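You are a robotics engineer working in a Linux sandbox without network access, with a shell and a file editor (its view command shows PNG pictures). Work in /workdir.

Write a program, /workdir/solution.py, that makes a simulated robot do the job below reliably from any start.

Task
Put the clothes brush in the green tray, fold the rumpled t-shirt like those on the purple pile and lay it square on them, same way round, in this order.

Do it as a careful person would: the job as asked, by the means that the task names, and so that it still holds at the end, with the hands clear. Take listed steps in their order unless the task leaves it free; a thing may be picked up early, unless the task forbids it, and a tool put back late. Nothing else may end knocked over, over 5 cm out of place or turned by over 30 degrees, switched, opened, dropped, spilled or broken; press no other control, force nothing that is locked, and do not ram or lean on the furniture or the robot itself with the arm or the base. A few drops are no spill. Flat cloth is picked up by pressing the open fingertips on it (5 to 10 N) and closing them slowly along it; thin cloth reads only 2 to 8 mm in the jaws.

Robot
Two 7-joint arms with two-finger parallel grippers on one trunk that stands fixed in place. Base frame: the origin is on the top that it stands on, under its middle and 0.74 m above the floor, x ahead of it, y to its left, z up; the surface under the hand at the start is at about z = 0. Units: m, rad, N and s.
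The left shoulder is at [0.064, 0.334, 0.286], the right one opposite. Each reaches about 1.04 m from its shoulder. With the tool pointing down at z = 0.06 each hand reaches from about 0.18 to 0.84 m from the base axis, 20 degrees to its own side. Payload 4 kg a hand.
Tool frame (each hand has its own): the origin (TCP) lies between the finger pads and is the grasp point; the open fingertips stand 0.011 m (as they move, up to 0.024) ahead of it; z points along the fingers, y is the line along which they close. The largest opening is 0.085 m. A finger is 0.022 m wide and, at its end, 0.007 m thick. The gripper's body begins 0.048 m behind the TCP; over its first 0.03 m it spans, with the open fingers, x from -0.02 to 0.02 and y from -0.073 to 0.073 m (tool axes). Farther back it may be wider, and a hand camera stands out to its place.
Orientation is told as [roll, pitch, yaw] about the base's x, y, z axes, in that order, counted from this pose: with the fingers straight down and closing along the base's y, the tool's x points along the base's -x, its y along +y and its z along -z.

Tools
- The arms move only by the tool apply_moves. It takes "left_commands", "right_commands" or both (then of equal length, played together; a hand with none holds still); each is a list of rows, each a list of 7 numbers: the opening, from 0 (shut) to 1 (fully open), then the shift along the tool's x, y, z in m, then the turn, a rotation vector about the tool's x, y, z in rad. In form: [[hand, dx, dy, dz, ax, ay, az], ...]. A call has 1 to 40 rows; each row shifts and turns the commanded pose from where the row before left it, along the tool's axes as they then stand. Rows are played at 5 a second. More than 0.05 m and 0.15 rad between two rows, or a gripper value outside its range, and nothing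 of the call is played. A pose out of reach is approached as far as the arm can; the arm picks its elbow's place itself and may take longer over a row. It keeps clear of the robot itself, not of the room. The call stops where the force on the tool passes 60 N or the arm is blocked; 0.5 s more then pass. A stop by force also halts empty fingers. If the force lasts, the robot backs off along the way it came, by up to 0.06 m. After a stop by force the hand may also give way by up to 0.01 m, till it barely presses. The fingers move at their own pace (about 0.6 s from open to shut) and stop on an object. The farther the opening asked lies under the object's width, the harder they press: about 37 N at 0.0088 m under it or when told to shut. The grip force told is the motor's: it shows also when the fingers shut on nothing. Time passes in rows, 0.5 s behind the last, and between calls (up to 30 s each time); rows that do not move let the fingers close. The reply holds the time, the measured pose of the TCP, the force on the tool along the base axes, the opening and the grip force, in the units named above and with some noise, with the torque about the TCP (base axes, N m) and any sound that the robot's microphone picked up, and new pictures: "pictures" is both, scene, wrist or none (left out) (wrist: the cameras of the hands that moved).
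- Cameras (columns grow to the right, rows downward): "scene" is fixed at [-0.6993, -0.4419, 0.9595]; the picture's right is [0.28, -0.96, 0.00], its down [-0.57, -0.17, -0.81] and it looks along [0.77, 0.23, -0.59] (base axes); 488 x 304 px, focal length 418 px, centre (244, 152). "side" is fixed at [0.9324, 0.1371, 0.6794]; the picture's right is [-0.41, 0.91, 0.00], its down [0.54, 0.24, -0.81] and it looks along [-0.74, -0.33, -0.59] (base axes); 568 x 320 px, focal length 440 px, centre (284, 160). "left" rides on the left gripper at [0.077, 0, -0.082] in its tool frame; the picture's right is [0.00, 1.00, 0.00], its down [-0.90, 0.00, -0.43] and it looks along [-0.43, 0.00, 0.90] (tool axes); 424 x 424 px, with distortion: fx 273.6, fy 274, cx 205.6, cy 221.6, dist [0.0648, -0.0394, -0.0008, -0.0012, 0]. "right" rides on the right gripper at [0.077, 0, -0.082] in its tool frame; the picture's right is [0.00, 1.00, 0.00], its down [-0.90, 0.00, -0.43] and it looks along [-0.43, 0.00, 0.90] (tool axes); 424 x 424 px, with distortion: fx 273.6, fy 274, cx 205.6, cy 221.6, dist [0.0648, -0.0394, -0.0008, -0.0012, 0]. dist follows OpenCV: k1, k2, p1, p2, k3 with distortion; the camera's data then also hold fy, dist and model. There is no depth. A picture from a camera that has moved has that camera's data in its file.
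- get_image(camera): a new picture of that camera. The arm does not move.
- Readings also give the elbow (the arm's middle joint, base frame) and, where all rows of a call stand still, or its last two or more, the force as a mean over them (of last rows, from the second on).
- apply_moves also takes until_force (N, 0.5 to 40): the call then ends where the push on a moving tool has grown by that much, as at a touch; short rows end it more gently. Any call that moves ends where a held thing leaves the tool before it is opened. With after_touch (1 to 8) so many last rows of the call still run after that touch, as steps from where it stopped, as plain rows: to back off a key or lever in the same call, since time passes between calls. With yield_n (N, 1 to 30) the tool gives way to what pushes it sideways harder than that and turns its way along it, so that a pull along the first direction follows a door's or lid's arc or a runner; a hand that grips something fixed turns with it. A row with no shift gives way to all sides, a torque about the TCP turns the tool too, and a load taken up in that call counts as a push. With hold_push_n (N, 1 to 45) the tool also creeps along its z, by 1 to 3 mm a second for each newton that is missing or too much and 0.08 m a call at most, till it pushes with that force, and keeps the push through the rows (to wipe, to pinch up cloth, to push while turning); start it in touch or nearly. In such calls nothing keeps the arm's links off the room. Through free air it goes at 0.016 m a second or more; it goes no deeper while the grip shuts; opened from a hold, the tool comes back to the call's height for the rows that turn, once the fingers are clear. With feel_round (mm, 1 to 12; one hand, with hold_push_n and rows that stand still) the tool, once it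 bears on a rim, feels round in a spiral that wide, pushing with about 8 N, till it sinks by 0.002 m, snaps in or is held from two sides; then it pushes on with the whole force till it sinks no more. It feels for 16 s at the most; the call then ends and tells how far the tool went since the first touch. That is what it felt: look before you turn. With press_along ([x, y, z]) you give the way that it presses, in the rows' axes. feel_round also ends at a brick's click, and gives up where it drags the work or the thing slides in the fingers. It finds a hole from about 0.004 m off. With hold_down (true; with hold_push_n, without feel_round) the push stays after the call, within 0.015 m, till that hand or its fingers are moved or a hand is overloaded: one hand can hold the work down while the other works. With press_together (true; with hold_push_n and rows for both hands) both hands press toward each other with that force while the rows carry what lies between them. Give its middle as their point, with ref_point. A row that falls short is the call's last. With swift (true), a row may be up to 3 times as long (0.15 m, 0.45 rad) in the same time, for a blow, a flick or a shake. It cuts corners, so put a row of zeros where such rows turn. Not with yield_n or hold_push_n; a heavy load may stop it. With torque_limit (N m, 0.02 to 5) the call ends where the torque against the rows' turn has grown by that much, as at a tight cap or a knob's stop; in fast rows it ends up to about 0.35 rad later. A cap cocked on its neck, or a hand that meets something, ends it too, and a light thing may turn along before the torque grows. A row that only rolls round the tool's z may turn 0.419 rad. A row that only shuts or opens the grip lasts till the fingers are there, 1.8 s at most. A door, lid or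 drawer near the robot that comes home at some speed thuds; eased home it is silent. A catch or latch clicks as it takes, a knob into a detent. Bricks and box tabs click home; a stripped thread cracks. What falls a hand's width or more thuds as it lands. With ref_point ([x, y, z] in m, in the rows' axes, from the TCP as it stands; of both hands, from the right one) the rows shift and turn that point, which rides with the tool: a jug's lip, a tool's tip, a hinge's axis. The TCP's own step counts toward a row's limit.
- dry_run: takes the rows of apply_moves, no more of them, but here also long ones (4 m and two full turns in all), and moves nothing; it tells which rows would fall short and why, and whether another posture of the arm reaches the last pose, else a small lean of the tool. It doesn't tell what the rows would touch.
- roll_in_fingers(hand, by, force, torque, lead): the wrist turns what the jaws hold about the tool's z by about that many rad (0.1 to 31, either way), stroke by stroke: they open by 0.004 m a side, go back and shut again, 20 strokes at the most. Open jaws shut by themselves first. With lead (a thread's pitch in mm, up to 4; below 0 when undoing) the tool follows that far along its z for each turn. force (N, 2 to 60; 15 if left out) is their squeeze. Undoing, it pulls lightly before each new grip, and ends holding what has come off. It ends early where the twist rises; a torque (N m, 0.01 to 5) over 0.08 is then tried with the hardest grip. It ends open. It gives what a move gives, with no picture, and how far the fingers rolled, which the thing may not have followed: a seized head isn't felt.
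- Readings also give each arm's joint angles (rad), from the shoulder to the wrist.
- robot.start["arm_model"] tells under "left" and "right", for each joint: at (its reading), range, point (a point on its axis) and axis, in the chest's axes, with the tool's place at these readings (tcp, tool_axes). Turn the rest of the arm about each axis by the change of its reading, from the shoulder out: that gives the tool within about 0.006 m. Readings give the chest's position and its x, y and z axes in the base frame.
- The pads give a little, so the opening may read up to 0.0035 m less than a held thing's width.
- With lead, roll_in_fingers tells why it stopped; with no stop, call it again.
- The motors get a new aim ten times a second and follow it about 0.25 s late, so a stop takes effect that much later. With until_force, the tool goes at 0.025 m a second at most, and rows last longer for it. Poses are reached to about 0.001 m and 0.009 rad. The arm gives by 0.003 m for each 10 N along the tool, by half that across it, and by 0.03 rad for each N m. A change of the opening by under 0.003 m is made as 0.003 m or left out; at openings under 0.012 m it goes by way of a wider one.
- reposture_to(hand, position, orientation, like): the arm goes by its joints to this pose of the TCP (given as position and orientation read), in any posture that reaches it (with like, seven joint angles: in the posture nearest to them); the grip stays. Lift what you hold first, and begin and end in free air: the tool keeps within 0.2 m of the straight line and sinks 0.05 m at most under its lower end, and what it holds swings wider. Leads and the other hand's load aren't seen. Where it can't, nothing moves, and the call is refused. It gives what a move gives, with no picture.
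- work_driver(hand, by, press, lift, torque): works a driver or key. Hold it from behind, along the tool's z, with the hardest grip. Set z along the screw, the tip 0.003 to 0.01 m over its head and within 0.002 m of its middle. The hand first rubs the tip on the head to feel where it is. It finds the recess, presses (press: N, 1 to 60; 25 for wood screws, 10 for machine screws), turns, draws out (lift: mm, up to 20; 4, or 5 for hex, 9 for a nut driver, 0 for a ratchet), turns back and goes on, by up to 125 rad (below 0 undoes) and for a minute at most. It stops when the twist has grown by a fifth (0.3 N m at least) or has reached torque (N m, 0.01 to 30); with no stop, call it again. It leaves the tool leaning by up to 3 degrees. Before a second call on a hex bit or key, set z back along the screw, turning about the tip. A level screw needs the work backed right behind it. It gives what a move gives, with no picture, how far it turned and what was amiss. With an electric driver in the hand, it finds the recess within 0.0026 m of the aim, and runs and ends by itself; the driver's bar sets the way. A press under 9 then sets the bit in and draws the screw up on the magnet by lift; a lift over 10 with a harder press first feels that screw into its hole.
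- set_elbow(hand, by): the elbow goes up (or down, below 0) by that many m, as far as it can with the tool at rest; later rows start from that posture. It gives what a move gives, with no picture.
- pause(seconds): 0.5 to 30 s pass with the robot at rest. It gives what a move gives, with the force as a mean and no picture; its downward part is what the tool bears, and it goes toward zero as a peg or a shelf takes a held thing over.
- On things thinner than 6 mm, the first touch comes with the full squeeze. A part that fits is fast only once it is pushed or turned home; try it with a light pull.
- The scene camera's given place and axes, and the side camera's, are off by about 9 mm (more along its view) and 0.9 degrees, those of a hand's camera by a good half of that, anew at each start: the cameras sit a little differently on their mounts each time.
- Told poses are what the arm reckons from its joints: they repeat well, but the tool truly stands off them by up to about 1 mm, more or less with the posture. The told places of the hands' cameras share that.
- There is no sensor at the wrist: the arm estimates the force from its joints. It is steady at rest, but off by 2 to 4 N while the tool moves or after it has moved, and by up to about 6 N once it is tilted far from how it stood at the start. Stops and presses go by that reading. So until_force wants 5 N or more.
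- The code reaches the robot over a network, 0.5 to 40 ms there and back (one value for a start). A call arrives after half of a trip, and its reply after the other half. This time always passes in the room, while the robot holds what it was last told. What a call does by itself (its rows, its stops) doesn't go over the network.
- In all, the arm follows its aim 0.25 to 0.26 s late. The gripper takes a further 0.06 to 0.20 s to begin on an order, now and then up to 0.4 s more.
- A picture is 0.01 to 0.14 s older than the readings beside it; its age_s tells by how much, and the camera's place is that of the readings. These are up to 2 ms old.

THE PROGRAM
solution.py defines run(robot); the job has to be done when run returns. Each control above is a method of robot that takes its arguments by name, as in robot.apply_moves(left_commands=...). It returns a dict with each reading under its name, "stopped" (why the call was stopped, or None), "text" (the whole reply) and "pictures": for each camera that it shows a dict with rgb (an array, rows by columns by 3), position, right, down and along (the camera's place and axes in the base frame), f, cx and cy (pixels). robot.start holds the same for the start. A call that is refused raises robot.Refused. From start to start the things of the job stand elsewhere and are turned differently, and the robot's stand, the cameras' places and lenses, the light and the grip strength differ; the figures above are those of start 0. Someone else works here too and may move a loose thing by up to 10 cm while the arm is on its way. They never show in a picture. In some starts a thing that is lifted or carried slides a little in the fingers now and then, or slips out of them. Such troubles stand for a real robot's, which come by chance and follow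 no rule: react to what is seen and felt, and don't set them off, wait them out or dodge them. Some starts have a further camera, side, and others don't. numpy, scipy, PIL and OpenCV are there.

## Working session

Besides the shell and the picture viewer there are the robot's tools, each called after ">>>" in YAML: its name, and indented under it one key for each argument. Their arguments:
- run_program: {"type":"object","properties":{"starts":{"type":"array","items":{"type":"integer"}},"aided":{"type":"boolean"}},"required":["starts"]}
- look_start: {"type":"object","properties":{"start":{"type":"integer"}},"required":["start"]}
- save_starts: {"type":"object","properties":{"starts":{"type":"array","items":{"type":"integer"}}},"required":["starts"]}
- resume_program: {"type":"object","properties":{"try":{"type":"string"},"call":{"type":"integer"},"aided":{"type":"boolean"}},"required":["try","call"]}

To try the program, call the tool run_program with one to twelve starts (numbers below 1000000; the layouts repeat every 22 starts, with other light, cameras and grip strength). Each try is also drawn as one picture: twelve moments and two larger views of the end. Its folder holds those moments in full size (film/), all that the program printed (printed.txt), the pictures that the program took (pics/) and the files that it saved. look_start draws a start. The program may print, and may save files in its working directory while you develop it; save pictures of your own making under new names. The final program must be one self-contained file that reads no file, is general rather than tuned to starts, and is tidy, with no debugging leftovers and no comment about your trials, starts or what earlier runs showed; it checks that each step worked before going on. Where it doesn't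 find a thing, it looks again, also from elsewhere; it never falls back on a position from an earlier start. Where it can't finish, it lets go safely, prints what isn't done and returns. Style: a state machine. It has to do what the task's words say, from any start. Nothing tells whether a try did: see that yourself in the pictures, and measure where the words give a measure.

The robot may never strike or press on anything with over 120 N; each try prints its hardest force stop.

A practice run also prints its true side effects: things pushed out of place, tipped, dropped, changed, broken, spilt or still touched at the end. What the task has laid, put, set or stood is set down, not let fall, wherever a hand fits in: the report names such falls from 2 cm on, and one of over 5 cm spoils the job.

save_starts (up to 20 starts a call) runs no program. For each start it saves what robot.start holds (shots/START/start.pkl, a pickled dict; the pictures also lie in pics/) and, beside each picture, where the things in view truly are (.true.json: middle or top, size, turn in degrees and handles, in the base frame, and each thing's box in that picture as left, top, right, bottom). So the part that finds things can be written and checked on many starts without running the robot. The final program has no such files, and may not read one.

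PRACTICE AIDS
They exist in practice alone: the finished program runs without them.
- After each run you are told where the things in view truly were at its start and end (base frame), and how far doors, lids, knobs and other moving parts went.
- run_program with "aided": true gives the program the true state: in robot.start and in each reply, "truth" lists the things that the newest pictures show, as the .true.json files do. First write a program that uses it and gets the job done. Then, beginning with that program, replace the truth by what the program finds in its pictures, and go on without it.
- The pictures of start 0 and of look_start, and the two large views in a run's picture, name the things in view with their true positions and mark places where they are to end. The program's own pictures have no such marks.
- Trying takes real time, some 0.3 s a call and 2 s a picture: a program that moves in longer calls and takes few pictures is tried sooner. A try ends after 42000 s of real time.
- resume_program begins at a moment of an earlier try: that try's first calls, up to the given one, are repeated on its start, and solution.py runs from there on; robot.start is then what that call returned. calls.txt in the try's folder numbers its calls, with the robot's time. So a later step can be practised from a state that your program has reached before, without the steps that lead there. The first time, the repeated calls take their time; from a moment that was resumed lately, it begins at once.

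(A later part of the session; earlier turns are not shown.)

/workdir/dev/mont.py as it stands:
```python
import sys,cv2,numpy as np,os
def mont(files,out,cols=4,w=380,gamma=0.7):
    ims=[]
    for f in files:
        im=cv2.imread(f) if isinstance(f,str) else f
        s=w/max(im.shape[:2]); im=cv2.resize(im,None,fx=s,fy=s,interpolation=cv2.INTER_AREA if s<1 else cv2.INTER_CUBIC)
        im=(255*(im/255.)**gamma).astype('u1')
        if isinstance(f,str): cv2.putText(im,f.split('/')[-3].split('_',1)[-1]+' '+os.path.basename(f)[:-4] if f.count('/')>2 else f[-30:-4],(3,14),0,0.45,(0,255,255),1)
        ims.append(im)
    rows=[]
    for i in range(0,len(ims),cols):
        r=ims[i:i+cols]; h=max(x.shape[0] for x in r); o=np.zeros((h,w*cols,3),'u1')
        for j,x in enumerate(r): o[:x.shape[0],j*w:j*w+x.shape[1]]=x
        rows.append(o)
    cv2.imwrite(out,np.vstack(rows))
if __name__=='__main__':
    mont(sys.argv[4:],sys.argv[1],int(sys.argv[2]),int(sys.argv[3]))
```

```bash
cd /workdir; cat dev/src/40_shirt.py; cat dev/hooks.py dev/v20.py
```

```text
# ----------------------------------------------------------------------------- the shirt

# The spread shirt in its own plane: x across, y from the hem to the collar.
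HEM, ARMPIT, CUFF, SLEEVE = 0.157, 0.157 + 0.25j, 0.2 + 0.243j, 0.245 + 0.322j
NECK, THROAT = 0.055 + 0.425j, 0.408j
HALF_OUTLINE = np.array([HEM, ARMPIT, CUFF, SLEEVE, NECK])
OUTLINE = np.concatenate([HALF_OUTLINE, [THROAT], -np.conj(HALF_OUTLINE[::-1])])
OFF_SHIRT = outside(drawn(OUTLINE))
MIDDLE = 0.22j
EMBLEM, EMBLEM_MIDDLE, EMBLEM_ASIDE = Box(0.289j, 1j, 0.08, 0.125), 0.282j, 0.003
# Where the shirt is taken hold of: a point, and the way in from there. Foot and yoke are on a side fold's crease.
HOLDS = {"hem": (HEM, unit(-1 + 1j)), "sleeve": (SLEEVE, unit(-1 - 0.22j)),
         "shoulder": (0.13 + 0.384j, unit(-0.51 - 0.86j)), "foot": (0.08 + 0.022j, 0), "yoke": (0.072 + 0.37j, 0)}
INSET = 0.024  # of a pinch, from the outline
STRIP_WIDTH = 0.162  # with both sides folded; it widens a little when it is lifted


def sided(own, side):
    return own if side > 0 else -np.conj(own)


def hold_point(name, side):
    point, inward = HOLDS[name]
    return sided(point + INSET * inward, side)


@dataclass
class Lie:
    """How the shirt lies: placed at `origin`, turned by `turn`, and flat but for one crease.

    What would be to the right of the line through `crease` along `ridge` is folded over to its left.
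    The fields may be arrays, to try many lies at once.
    """
    origin: complex
    turn: complex
    crease: complex = -9j
    ridge: complex = 1

    def spread(self, own):
        return self.origin + self.turn * own

    def own(self, point):
        return (point - self.origin) / self.turn

    def depth(self, point):
        return cross(self.ridge, point - self.crease)

    def across(self, point):
        return mirror(point, self.crease, self.ridge)

    def place(self, own):
        point = self.spread(own)
        return np.where(self.depth(point) < 0, self.across(point), point)

    def layers(self, point):
        """The signed distances of a point from the unfolded part and from the flap."""
        return at(OFF_SHIRT, self.own(point)), at(OFF_SHIRT, self.own(self.across(point)))

    def off(self, point):
        return np.maximum(np.minimum(*self.layers(point)), -self.depth(point))

    def falls_open(self, first, second):
        """Whether the shirt's body is rid of the crease when it hangs from these two of its own points."""
        corners = np.array([HEM, -HEM, ARMPIT + 0.1j, -np.conj(ARMPIT + 0.1j), THROAT])
        if self.depth(self.spread(corners)).min() > -0.015:
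            return True
        sides, line = np.sign(self.depth(self.spread(np.array([first, second])))), unit(second - first)
        down = self.turn * 1j * line * np.sign(cross(line, MIDDLE - first))
        return sides[0] != sides[1] or sides[0] * cross(self.ridge, down) < -0.4


def fit_lie(mask, creased):
    """The lie that best explains a silhouette, and its misfit in metres."""
    distance, contour = outside(mask), border(mask)
    edge, outline, middle = spaced(contour, 64), spaced(OUTLINE, 56), GRID[mask].mean()
    rng = np.random.default_rng(0)

    def lies(params):
        x, y, angle, offset, slant = np.moveaxis(params[..., None], -2, 0)
        turn, ridge = np.exp(1j * angle), np.exp(1j * slant)
        return Lie(x + 1j * y - turn * MIDDLE, turn, middle - 1j * ridge * offset, ridge)

    def misfit(params):
        lie = lies(params)
        return (np.clip(at(distance, lie.place(outline)), 0, 0.04).mean(1)
                + np.minimum(np.abs(lie.off(edge)), 0.04).mean(1))

    creases = [(9.0, 0.0)]
    if creased:
        ring = flat(cv2.approxPolyDP(np.float32(xyz(hull(contour), 0)[:, :2]), 0.01, True)[:, 0])
        sides = np.roll(ring, -1) - ring
        creases = [(cross(unit(sides[k]), middle - ring[k]), np.angle(sides[k]))
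                   for k in np.argsort(-np.abs(sides))[:7] if abs(sides[k]) > 0.07]
    fits = [minimise(misfit, rng.uniform(-1, 1, (4000, 5)) * [0.12, 0.12, np.pi, 0, 0]
                     + [middle.real, middle.imag, 0, *crease], [0.02, 0.02, 0.12, 0.006, 0.03]) for crease in creases]
    params, cost = min(fits, key=lambda fit: fit[1])
    return Lie(*(complex(value[0]) for value in vars(lies(params)).values())), cost


@dataclass
class Grip:
    """A place to pinch, and the direction for the jaws to close in."""
    point: complex
    closing: complex
    height: float = 0.002  # of the fingertips
    doubt: float = 0.0  # the cost of its perhaps taking the wrong part


class Cloth:
    """The shirt as seen from above: its silhouette, what shows of its print, and the cells that were hidden."""

    def __init__(self, mask, emblem, hidden):
        self.mask, self.emblem, self.hidden, self.points = mask, emblem, hidden, GRID[mask]
        self.middle = self.points.mean()

    @staticmethod
    def extreme(points, outward):
        reach = dot(outward, points)
        foremost = (reach > reach.max() - 0.005) & (np.abs(points - points[reach.argmax()]) < 0.04)
        return points[foremost].mean() + 0.003 * outward

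    def edge(self, near, outward, breadth=FINGER_WIDTH):
        """Where a line through a point leaves the cloth."""
        offsets = (self.points - near) / outward
        offsets = offsets[(np.abs(offsets.real) < 0.06) & (np.abs(offsets.imag) < breadth / 2)]
        if not len(offsets):
            raise Setback("an edge of the shirt was not found")
        return near + outward * (offsets.real.max() + CELL / 2)

    def tip_grip(self, tip, inset=0.014):
        inward = unit(self.points[np.abs(self.points - tip) < 0.05].mean() - tip)
        return Grip(tip + inset * inward, 1j * inward)

    def tips(self):
        """The corners that stick out."""
        found = []
        for outward in np.exp(1j * np.arange(0, 2 * np.pi, 0.13)):
            tip = self.extreme(self.points, outward)
            bulk = np.mean(at(self.mask, tip + 0.04 * np.exp(1j * np.arange(0, 2 * np.pi, 0.1))))
            found.append((bulk, tip))
        tips = []
        for bulk, tip in sorted(found, key=lambda entry: entry[0]):
            if (bulk < 0.42 or len(tips) < 2) and at(self.mask, self.tip_grip(tip, 0.012).point) \
                    and all(abs(tip - other) > 0.05 for other in tips):
                tips.append(tip)
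        return tips

    def hold_grip(self, lie, hold, partner):
        """The grip on a named part, or None if the part is missing or lies amid other cloth."""
        own, inward = (sided(value, hold[1]) for value in HOLDS[hold[0]])
        point = complex(lie.place(own))
        outward, closing = (unit(point - complex(lie.place(own + 0.005 * way)))
                            for way in (inward, 1j * unit(hold_point(*partner) - hold_point(*hold))))
        near = self.points[np.abs(self.points - point) < 0.06]
        if len(near) < 40:
            return None
        if lie.depth(point) < 0.05:
            tip = self.extreme(near, lie.ridge * np.sign(dot(lie.ridge, point - self.middle)))
            return self.tip_grip(tip, 0.02) if abs(tip - point) < 0.042 and hold[0] != "shoulder" else None
        if hold[0] == "shoulder":
            near = near[np.abs(cross(outward, near - point)) < 0.012]
        tip = self.extreme(near, outward) if len(near) else np.inf
        if abs(tip - point) > (0.045 if hold[0] == "hem" else 0.035):
            return None
        if max(lie.layers(point - INSET * outward)) < 0.02:  # with both fingers well in, the upper part comes alone
            return None if hold[0] == "shoulder" else Grip(tip - 1.6 * INSET * outward, outward, doubt=3.0)
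        return Grip(tip - INSET * outward, outward if hold[0] == "hem" else closing)  # a pleat along it rolls a hem

    def crease_grips(self, lie, side, last=False):
        """The grips for folding one side under. The `last` side makes up for the other being wide or narrow."""
        points = {}
        for name in ("foot", "yoke"):
            own = hold_point(name, side)
            if last:
                opposite = lie.own(self.edge(lie.spread(hold_point(name, -side)), -side * lie.turn))
                own += 0.6 * side * np.clip(STRIP_WIDTH / 2 - abs(opposite.real), -0.016, 0.01)
            points[name] = lie.spread(own)
        points["foot"] = self.edge(points["foot"], -1j * lie.turn) + 1j * lie.turn * HOLDS["foot"][0].imag
        return {name: Grip(point, lie.turn) for name, point in points.items()}

    def squared(self, along):
        """A strip's box, with its axis near `along`, and how far its long edges bulge out of straight lines."""
        for _ in range(3):
            offsets = (self.points - self.middle) / along
            start, end = np.quantile(offsets.real, [0.002, 0.998])
            places = np.linspace(start + 0.02, end - 0.035, 16)
            lines, bulges = [], []
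            for side in (1, -1):
                edge = side * np.array([(side * offsets.imag[np.abs(offsets.real - x) < 0.008]).max() for x in places])
                seen = ~at(self.hidden, self.middle + along * (places + 1j * (edge + side * 0.01)))
                seen |= seen.sum() < 5
                lines.append(np.polyval(stats.siegelslopes(edge[seen], places[seen]), places))
                bulges.append(seen * side * (edge - lines[-1]))
            slope, shift = np.polyfit(places, np.mean(lines, 0), 1)
            box = Box(self.middle + along * ((start + end) / 2 * (1 + 1j * slope) + 1j * shift),
                      along * unit(1 + 1j * slope), end - start + CELL / 2, np.max(lines[0] - lines[1] + sum(bulges)))
            along = box.along
        return box, np.array(bulges)

    def neat_strip(self, along):
        """The box of the shirt, collar towards `along`, if both its sides are neatly folded; or else None."""
        box, bulges = self.squared(along)
        emblem = (GRID[self.emblem] - box.centre) / box.along
        straight = bulges.max() < 0.015 and bulges.min() > -0.03 and bulges[:, 7:].min() > -0.016
        sized = -0.016 < box.width - STRIP_WIDTH < 0.027 and abs(box.length - NECK.imag) < 0.025
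        centred = len(emblem) > 30 and abs(emblem.imag.mean() - EMBLEM_ASIDE) < 0.011
        return box if straight and sized and centred else None

    def trunk_lie(self, pivot, near, turn=0j, side=0):
        """The lie that puts an own point near a place and fits the body's edges, or those of one side of it."""
        trunk = spaced(OUTLINE, 100)
        trunk = trunk[(np.abs(trunk.real) < HEM + 0.001) & (side * trunk.real > -0.055)]
        centre, turn, _ = fit_outline(trunk - pivot, self.mask, self.hidden, near, 0.03, turn)
        return Lie(centre - turn * pivot, turn)

    def is_flat(self, lie, side):
        """Whether one side of the body and its middle lie flat; the sleeve may be tucked in."""
        off, across = lie.off(GRID), side * lie.own(GRID).real
        missing = (outside(self.mask | self.hidden) > 0.004) & (off < -0.01) & (across > -0.055) & (across < 0.125)
        return area(missing) < 2e-4 and area(self.mask & (off > 0.03) & (across > -0.055)) < 3e-4

    def ready_side(self, side):
        """The lie of the shirt if it is face up and this side can be folded, or else None."""
        if area(self.emblem) < 8e-4:
            return None
        emblem = GRID[self.emblem].mean()
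        lie = self.trunk_lie(EMBLEM_MIDDLE, emblem, side=side)
        pleated = np.ptp(lie.own(GRID[self.emblem]).real) < 0.88 * EMBLEM.width
        in_place = abs(lie.own(emblem) - EMBLEM_MIDDLE) < 0.026
        return lie if in_place and not pleated and self.is_flat(lie, side) else None

    def is_folded(self, lie, side):
        """Whether this side is folded at its crease, and the other side's sleeve lies out."""
        sleeve = lie.spread(-side * 0.176 + 1j * np.linspace(0.25, 0.34, 10))
        beyond = self.mask & (side * lie.own(GRID).real > STRIP_WIDTH / 2 + 0.017)
        return area(beyond) < 3e-4 and at(self.mask | self.hidden, sleeve).any()

    def face(self, lie):
        """1 if the unfolded part lies with its print up, -1 if down, 0 if that can't be told."""
        printed = GRID[self.emblem]
        near_emblem = EMBLEM.mask(0.025)
        up, down = (at(near_emblem, lie.own(points)).sum() * CELL ** 2 for points in (printed, lie.across(printed)))
        if max(up, down) > 4e-4:
            return 1 if up > down else -1
        own = GRID[EMBLEM.mask()]
        bare = np.maximum(*lie.layers(lie.place(own))) > 0.015
        if bare.mean() < 0.3:
            return 0
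        return -1 if np.median(lie.depth(lie.spread(own[bare]))) > 0 else 1




# ============================================================ development hooks (not in the final program)
import builtins,re,os,pickle,time
_log=open('log.txt','a',buffering=1)
def print(*a): builtins.print(*a,file=_log)
START=int((re.findall(r'start(\d+)',os.getcwd()) or ['0'])[-1])
def _v(a,n): return '['+' '.join('%.*f'%(n,x) for x in a)+']'
def _c(z): return '(%.3f,%.3f)'%(np.real(z),np.imag(z))
_send=Arms.send
def send(self,commands,options):
    t0=self.reply['t']; w=time.time(); m=_send(self,commands,options); r=self.reply
    print('   t%.1f +%.1f r%.0f n%d'%(r['t'],r['t']-t0,time.time()-w,len(next(iter(commands.values())))),*[k[:5] for k,v in options.items() if v],*['%s %s F%s w%.1f dq%s'%(h[0],_v(r[h+'_position'],3),_v(r[h+'_ft_force'],0),1e3*r[h+'_grip_width'],_v((self.joints(h)-posture(h,*self.measured(h))[0])[[0,2,4]],1)) for h in HANDS if h+'_commands' in commands],'miss %.0f'%(1e3*m) if m>0.008 else '',(r['stopped'] or '').split(';')[0][:110])
    extra=[l for l in r['text'].split('\n') if l and not l.startswith(('t:','left_','right_','chest','stopped')) and 'joints allow' not in l]
    if extra: print('      !',' | '.join(extra)[:400])
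    return m
Arms.send=send
class Spy:
    def __init__(s,r): s.r=r
    def __getattr__(s,k): return getattr(s.r,k)
    def reposture_to(s,**k):
        w=time.time()
        try: r=s.r.reposture_to(**k)
        except s.r.Refused as e: print('      ! reposture refused',k['hand'],_v(k['position'],2),str(e)[:200]); raise
        print('   t%.1f r%.0f repost'%(r['t'],time.time()-w),k['hand'][0],_v(r[k['hand']+'_position'],3),'dq %.2f'%np.abs(np.array(r[k['hand']+'_joint angles'])-k['like']).max(),r['stopped'] or ''); return r
_init=Job.__init__
def __init__(self,robot): _init(self,Spy(robot))
Job.__init__=__init__
RUN=int((re.findall(r'runs/(\d+)_',os.getcwd()) or ['0'])[-1])
_look=Eyes.look; LAST=[]
def look(self,points,height=0.66,unlike=()):
    v=_look(self,points,height,unlike); LAST.append(v); del LAST[:-3]; return v
Eyes.look=look
_me=mounting_error
def mounting_error(v): e=_me(v); print('mount',_v(e*1e3,0)); return e
_aim=Job.aim_at_brush
def aim_at_brush(self,hand,top): s=_aim(self,hand,top); print('  aim',_c(s)); return s
Job.aim_at_brush=aim_at_brush
NIMG=[0]
def picture(job,name,z=0.004,lines=(),dots=(),centre=None,view=None):
    v=view or LAST[-1]; im=v.from_above(z,v.picture['rgb'])[:,:,::-1]; K=2
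    c=job.cloth.middle if centre is None else centre; i,j=cell(c); i=int(np.clip(i,90,309)); j=int(np.clip(j,90,459))
    fine=GRID[i-90,j-90]+CELL/K*(np.arange(180*K)[:,None]+1j*np.arange(180*K))
    im=cv2.remap(v.picture['rgb'],*v.pixels(xyz(fine,z)),cv2.INTER_CUBIC)[:,:,::-1].copy()
    def px(p): q=(np.atleast_1d(p)-fine[0,0])/CELL*K; return np.int32(np.round(np.stack([q.imag,q.real],-1)))
    for l,col in lines: cv2.polylines(im,[px(l)],False,col,1)
    for d,col in dots: cv2.circle(im,px(d)[0].tolist(),3,col,1)
    im=np.ascontiguousarray(im[::-1,::-1]); cv2.putText(im,'%d %s'%(START,name),(3,352),0,0.45,(255,255,255),1)
    NIMG[0]+=1; cv2.imwrite('d_%02d.png'%NIMG[0],im); print('picture',NIMG[0],name)
_pinch=Job.pinch
def pinch(self,plan,thick=False,opening=0.04):
    lines=[]; dots=[]
    if plan.paths:
        for h,(P,A) in plan.paths.items():
            col=(0,255,0) if h=='left' else (0,128,255); p=flat(P[1]+TIP/2*A[1][:,2]); lines+=[(p+np.array([-0.02,0.02])*flat(A[1][:,1]),col)]; dots+=[(flat(P[-3]),col)]
            print('  plan',h,_c(p),'->',_c(flat(P[-3])),'lean %.2f max %.2f end %.2f cost %.2f'%(np.arccos(-A[1][2,2]),np.arccos(-A[1:-1,2,2]).max(),np.arccos(-A[-3][2,2]),plan.cost))
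    if STATE[0]=='fold_first': self.lie=self.ready[self.first_side]
    if STATE[0] in('spread','fold_first','fold_second'): lines.append((self.lie.place(spaced(OUTLINE,150)),(0,200,200)))
    if STATE[0]=='stack': lines.append((self.strip.corners()[[0,1,2,3,0]],(0,200,200)))
    tag=STATE[0]+('_'+''.join(n[:2] for n,_ in self.hangs[-1]) if STATE[0]=='spread' else '')
    picture(self,tag+' %.1f'%plan.cost,lines=lines,dots=dots,view=SHIRTVIEW[0])
    _pinch(self,plan,thick,opening)
Job.pinch=pinch
_sqd=Cloth.squared
def squared(self,along):
    b,r=_sqd(self,along); o=(self.points-b.centre)/b.along; print('  squared %.3f x %.3f ragged %.0f/%.0f turn %.1f'%(b.length,b.width,1e3*r.max(),1e3*r.min(),np.degrees(np.angle(b.along/along))),'widths',_v([1e3*np.ptp(o.imag[np.abs(o.real-y)<0.008]) if (np.abs(o.real-y)<0.008).any() else 0 for y in(-.19,-.1,0,.1,.165)],0),'print',_c(((GRID[self.emblem]-b.centre)/b.along).mean()) if self.emblem.any() else ''); return b,r
Cloth.squared=squared
def film(self,name,at_=None):
    for cam in [c for c in('scene','side') if c in self.arms.robot.start['pictures']][-1:]:
        try: p=self.arms.robot.get_image(camera=cam)['pictures'][cam]
        except KeyError: return
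        o=np.array([p['right'],p['down'],p['along']])@(at_-p['position']); u,v=o[:2]/o[2]*p['f']+[p['cx'],p['cy']]; k=0.45*p['f']/o[2]/360
        im=cv2.warpAffine(p['rgb'][:,:,::-1],np.array([[k,0,u-180*k],[0,k,v-180*k]]),(360,360),flags=cv2.INTER_CUBIC|cv2.WARP_INVERSE_MAP)
        cv2.putText(im,'%d %s'%(START,name),(3,352),0,0.5,(255,255,255),1); cv2.imwrite('f_%02d_%s.png'%(NIMG[0],name),im)
def pile_picture(job,name,z=0.07):
    v=LAST[-1]; pile=job.site.pile; N=360; size=0.34; t=np.linspace(-size/2,size/2,N); fine=pile.centre+pile.along*(-t[:,None]-1j*t[None,:])
    im=cv2.remap(v.picture['rgb'],*v.pixels(xyz(fine,z)),cv2.INTER_CUBIC)[:,:,::-1].copy(); q=(pile.corners()-pile.centre)/pile.along
    cv2.polylines(im,[np.int32(np.round(np.stack([-q.imag/size+.5,-q.real/size+.5],-1)*(N-1)))],True,(0,255,255),1)
    cv2.putText(im,'%d %s'%(START,name),(3,352),0,0.5,(255,255,255),1); cv2.imwrite('p_%02d_%s.png'%(NIMG[0],name),im)
    pickle.dump((dict(v.picture,position=v.position),v.axes,v.labels,pile.__dict__),open('p_%02d_%s.pkl'%(NIMG[0],name),'wb'))
_sb=Job.see_brush
def see_brush(self):
    b,t=_sb(self); o=(b.corners()-self.site.tray.centre)/self.site.tray.along; print('  brush',_c(b.centre),'%.3f x %.3f top %.3f in tray %.3f %.3f'%(b.length,b.width,t,np.abs(o.real).max(),np.abs(o.imag).max())); return b,t
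Job.see_brush=see_brush
_sp=Job.see_pile
def see_pile(self): r=_sp(self); pile_picture(self,'before',0.058); return r
Job.see_pile=see_pile
_cs=Job.check_stack
def check_stack(self):
    try: return _cs(self)
    finally:
        pile_picture(self,'after'); film(self,'after',xyz(self.site.pile.centre,0.05)); pile=self.site.pile; L=LAST[-1].from_above(PILE_HEIGHT+0.012); o=(GRID[patches(solid(L==PURPLE)&pile.mask(0.1),0)[0]]-pile.centre)/pile.along; e=print_on(pile,L)
        print('  stack along %.0f %.0f across %.0f %.0f'%tuple(1e3*np.array([o.real.min(),o.real.max(),o.imag.min(),o.imag.max()])),'print',_c((e-self.pile_print)/pile.along) if e else None)
Job.check_stack=check_stack
_so=Job.start_over
def start_over(self,reason): picture(self,'bad',view=SHIRTVIEW[0],lines=[(self.lie.place(spaced(OUTLINE,150)),(0,200,200))] if self.lie else []); return _so(self,reason)
Job.start_over=start_over
SHIRTVIEW=[None]; _see=Job.see_shirt
def see_shirt(self):
    n=[0]; first=[]; old=self.eyes.look
    def l(*a,**k): v=old(*a,**k); first.append(v); return v
    self.eyes.look=l
    try: c=_see(self)
    finally: del self.eyes.look
    SHIRTVIEW[0]=first[0]; b=Box.around(c.mask); print('shirt area %.4f box %.3f x %.3f print %.4f views %d'%(area(c.mask),b.length,b.width,area(c.emblem),len(first)),_c(c.middle))
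    pickle.dump((np.packbits(c.mask),np.packbits(c.emblem),np.packbits(c.hidden),self.site.pile.__dict__,self.site.tray.__dict__),open('m_%02d.pkl'%(NIMG[0]+1),'wb')); return c
Job.see_shirt=see_shirt
_fit=fit_lie
def fit_lie(mask,creased):
    l,c=_fit(mask,creased); print('  fit',creased,'%.1f'%(1e3*c)); return l,c
_isf=Cloth.is_folded
def is_folded(self,lie,side):
    r=_isf(self,lie,side); own=lie.own(self.points); print('  folded',r,side,*[_v([1e3*(s*own.real)[np.abs(own.imag-y)<0.012].max(initial=0) for y in(.02,.11,.2,.29,.37)],0) for s in(side,-side)],'y %.0f %.0f'%(1e3*own.imag.min(),1e3*own.imag.max()),'print',_c(lie.own(GRID[self.emblem]).mean()) if self.emblem.any() else '')
    return r
Cloth.is_folded=is_folded
STATE=['']
def _wrap(name):
    f=getattr(Job,name)
    def g(self):
        STATE[0]=name; print('==',name,'t',self.arms.reply['t'])
        try: return f(self)
        except (ValueError,IndexError):
            import traceback; print('   TRACE',traceback.format_exc()); raise
    g.__name__=name; setattr(Job,name,g)
_arr=Site.arrange
def arrange(self,pile,tray): print('  pile',_c(pile.centre),'%.0f'%np.degrees(np.angle(pile.along)),'tray',_c(tray.centre)); _arr(self,pile,tray)
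Site.arrange=arrange
def finish_hooks():
    for n in [n for n in 'survey take_brush place_brush check_brush inspect make_out draw_out open_strip spread fold_first check_first fold_second check_strip stack pat_down check_stack take_off'.split() if hasattr(Job,n)]: _wrap(n)
_insp=Job.inspect
def inspect(self):
    if self.pinches>22: print('dev cap'); return None
    return _insp(self)
Job.inspect=inspect
_unt=Job.untidiness
def untidiness(self,view): f=_unt(self,view); print('  fault %.2f collar %.0f'%(f,1e3*collar_aside(view,self.site.pile))); return f
Job.untidiness=untidiness
```

```bash
cd /workdir; for s in 236 239 237 222; do grep -E "^picture|folded" runs/040_start$s/log.txt | tr '\n' ';' | cut -c1-1800; echo; echo; done
```

```text
picture 1 draw_out 0.7;picture 2 open_strip 1.4;picture 3 spread_hehe 9.2;picture 4 fold_first 3.4;picture 5 bad;picture 6 spread_slhe 7.9;picture 7 fold_first 3.5;picture 8 bad;picture 9 spread_slhe 9.7;picture 10 fold_first 3.5;picture 11 bad;picture 12 draw_out 0.5;picture 13 open_strip 1.3;picture 14 spread_slsl 9.9;picture 15 spread_shsh 9.7;picture 16 spread_shsh 14.0;picture 17 spread_hehe 7.0;picture 18 fold_first 3.4;picture 19 bad;picture 20 draw_out 0.5;picture 21 open_strip 1.3;picture 22 spread_slhe 11.1;picture 23 spread_shsh 8.8;picture 24 spread_hehe 6.9;picture 25 fold_first 3.4;picture 26 bad;picture 27 spread_slhe 8.8;picture 28 fold_first 3.5;picture 29 bad;


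picture 1 draw_out 1.0;picture 2 open_strip 1.4;picture 3 spread_hehe 14.1;picture 4 spread_shsh 13.4;picture 5 fold_first 6.0;  folded False -1 [90 89 92 102 103] [157 156 156 227 196] y -12 430 print (-0.008,0.277);picture 6 bad;picture 7 spread_hesl 15.7;picture 8 spread_shsh 18.9;picture 9 fold_first 6.0;  folded False -1 [89 87 94 105 109] [158 158 156 219 211] y -5 437 print (-0.008,0.281);picture 10 bad;picture 11 spread_hesl 16.5;picture 12 fold_first 4.9;  folded False -1 [95 93 94 99 102] [156 156 155 225 200] y -12 428 print (-0.008,0.276);picture 13 bad;picture 14 spread_hesl 18.2;picture 15 fold_first 4.9;  folded True -1 [102 96 96 97 97] [155 156 155 220 200] y -13 432 print (-0.012,0.276);picture 16 fold_second 1.1;picture 17 stack 2.7;


picture 1 draw_out 0.9;picture 2 open_strip 3.3;picture 3 spread_hehe 13.5;picture 4 fold_first 5.0;picture 5 bad;picture 6 spread_slhe 9.4;picture 7 spread_shsh 10.2;picture 8 fold_first 3.5;  folded True 1 [87 85 85 87 91] [158 157 153 227 200] y -9 434 print (0.008,0.284);picture 9 fold_second 0.7;picture 10 stack 1.7;


picture 1 draw_out 0.9;picture 2 open_strip 2.0;picture 3 spread_hehe 15.4;picture 4 fold_first 7.4;  folded True -1 [86 78 78 83 89] [155 157 156 227 214] y -4 420 print (-0.005,0.282);picture 5 fold_second 0.3;picture 6 stack 3.2;picture 7 take_off 1.0;picture 8 draw_out 0.6;picture 9 open_strip 1.6;picture 10 spread_shsh 16.3;picture 11 spread_hehe 13.4;picture 12 fold_first 7.7;  folded True -1 [85 79 72 69 72] [157 156 158 246 185] y -11 399 print (0.016,0.291);picture 13 fold_second 0.3;picture 14 stack 3.2;picture 15 take_off 0.9;picture 16 draw_out 0.9;picture 17 open_strip 1.8;picture 18 spread_slhe 23.0;picture 19 spread_shsh 16.9;picture 20 spread_hehe 15.4;picture 21 spread_slhe 15.5;picture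 22 fold_first 7.1;  folded False 1 [77 82 89 97 109] [152 157 157 227 202] y -23 423 print (0.003,0.270);picture 23 bad;picture 24 spread_slhe 17.7;
```

```bash
cd /workdir; R=runs/040_start236; python3 dev/mont.py tmp/m236.png 6 320 $R/d_04.png $R/d_07.png $R/d_10.png $R/d_18.png $R/d_25.png $R/d_28.png $R/d_05.png $R/d_08.png $R/d_11.png $R/d_19.png $R/d_26.png $R/d_29.png runs/040_start239/d_{05,06,09,10,13}.png runs/040_start237/d_05.png
```

```text
(no output)
```

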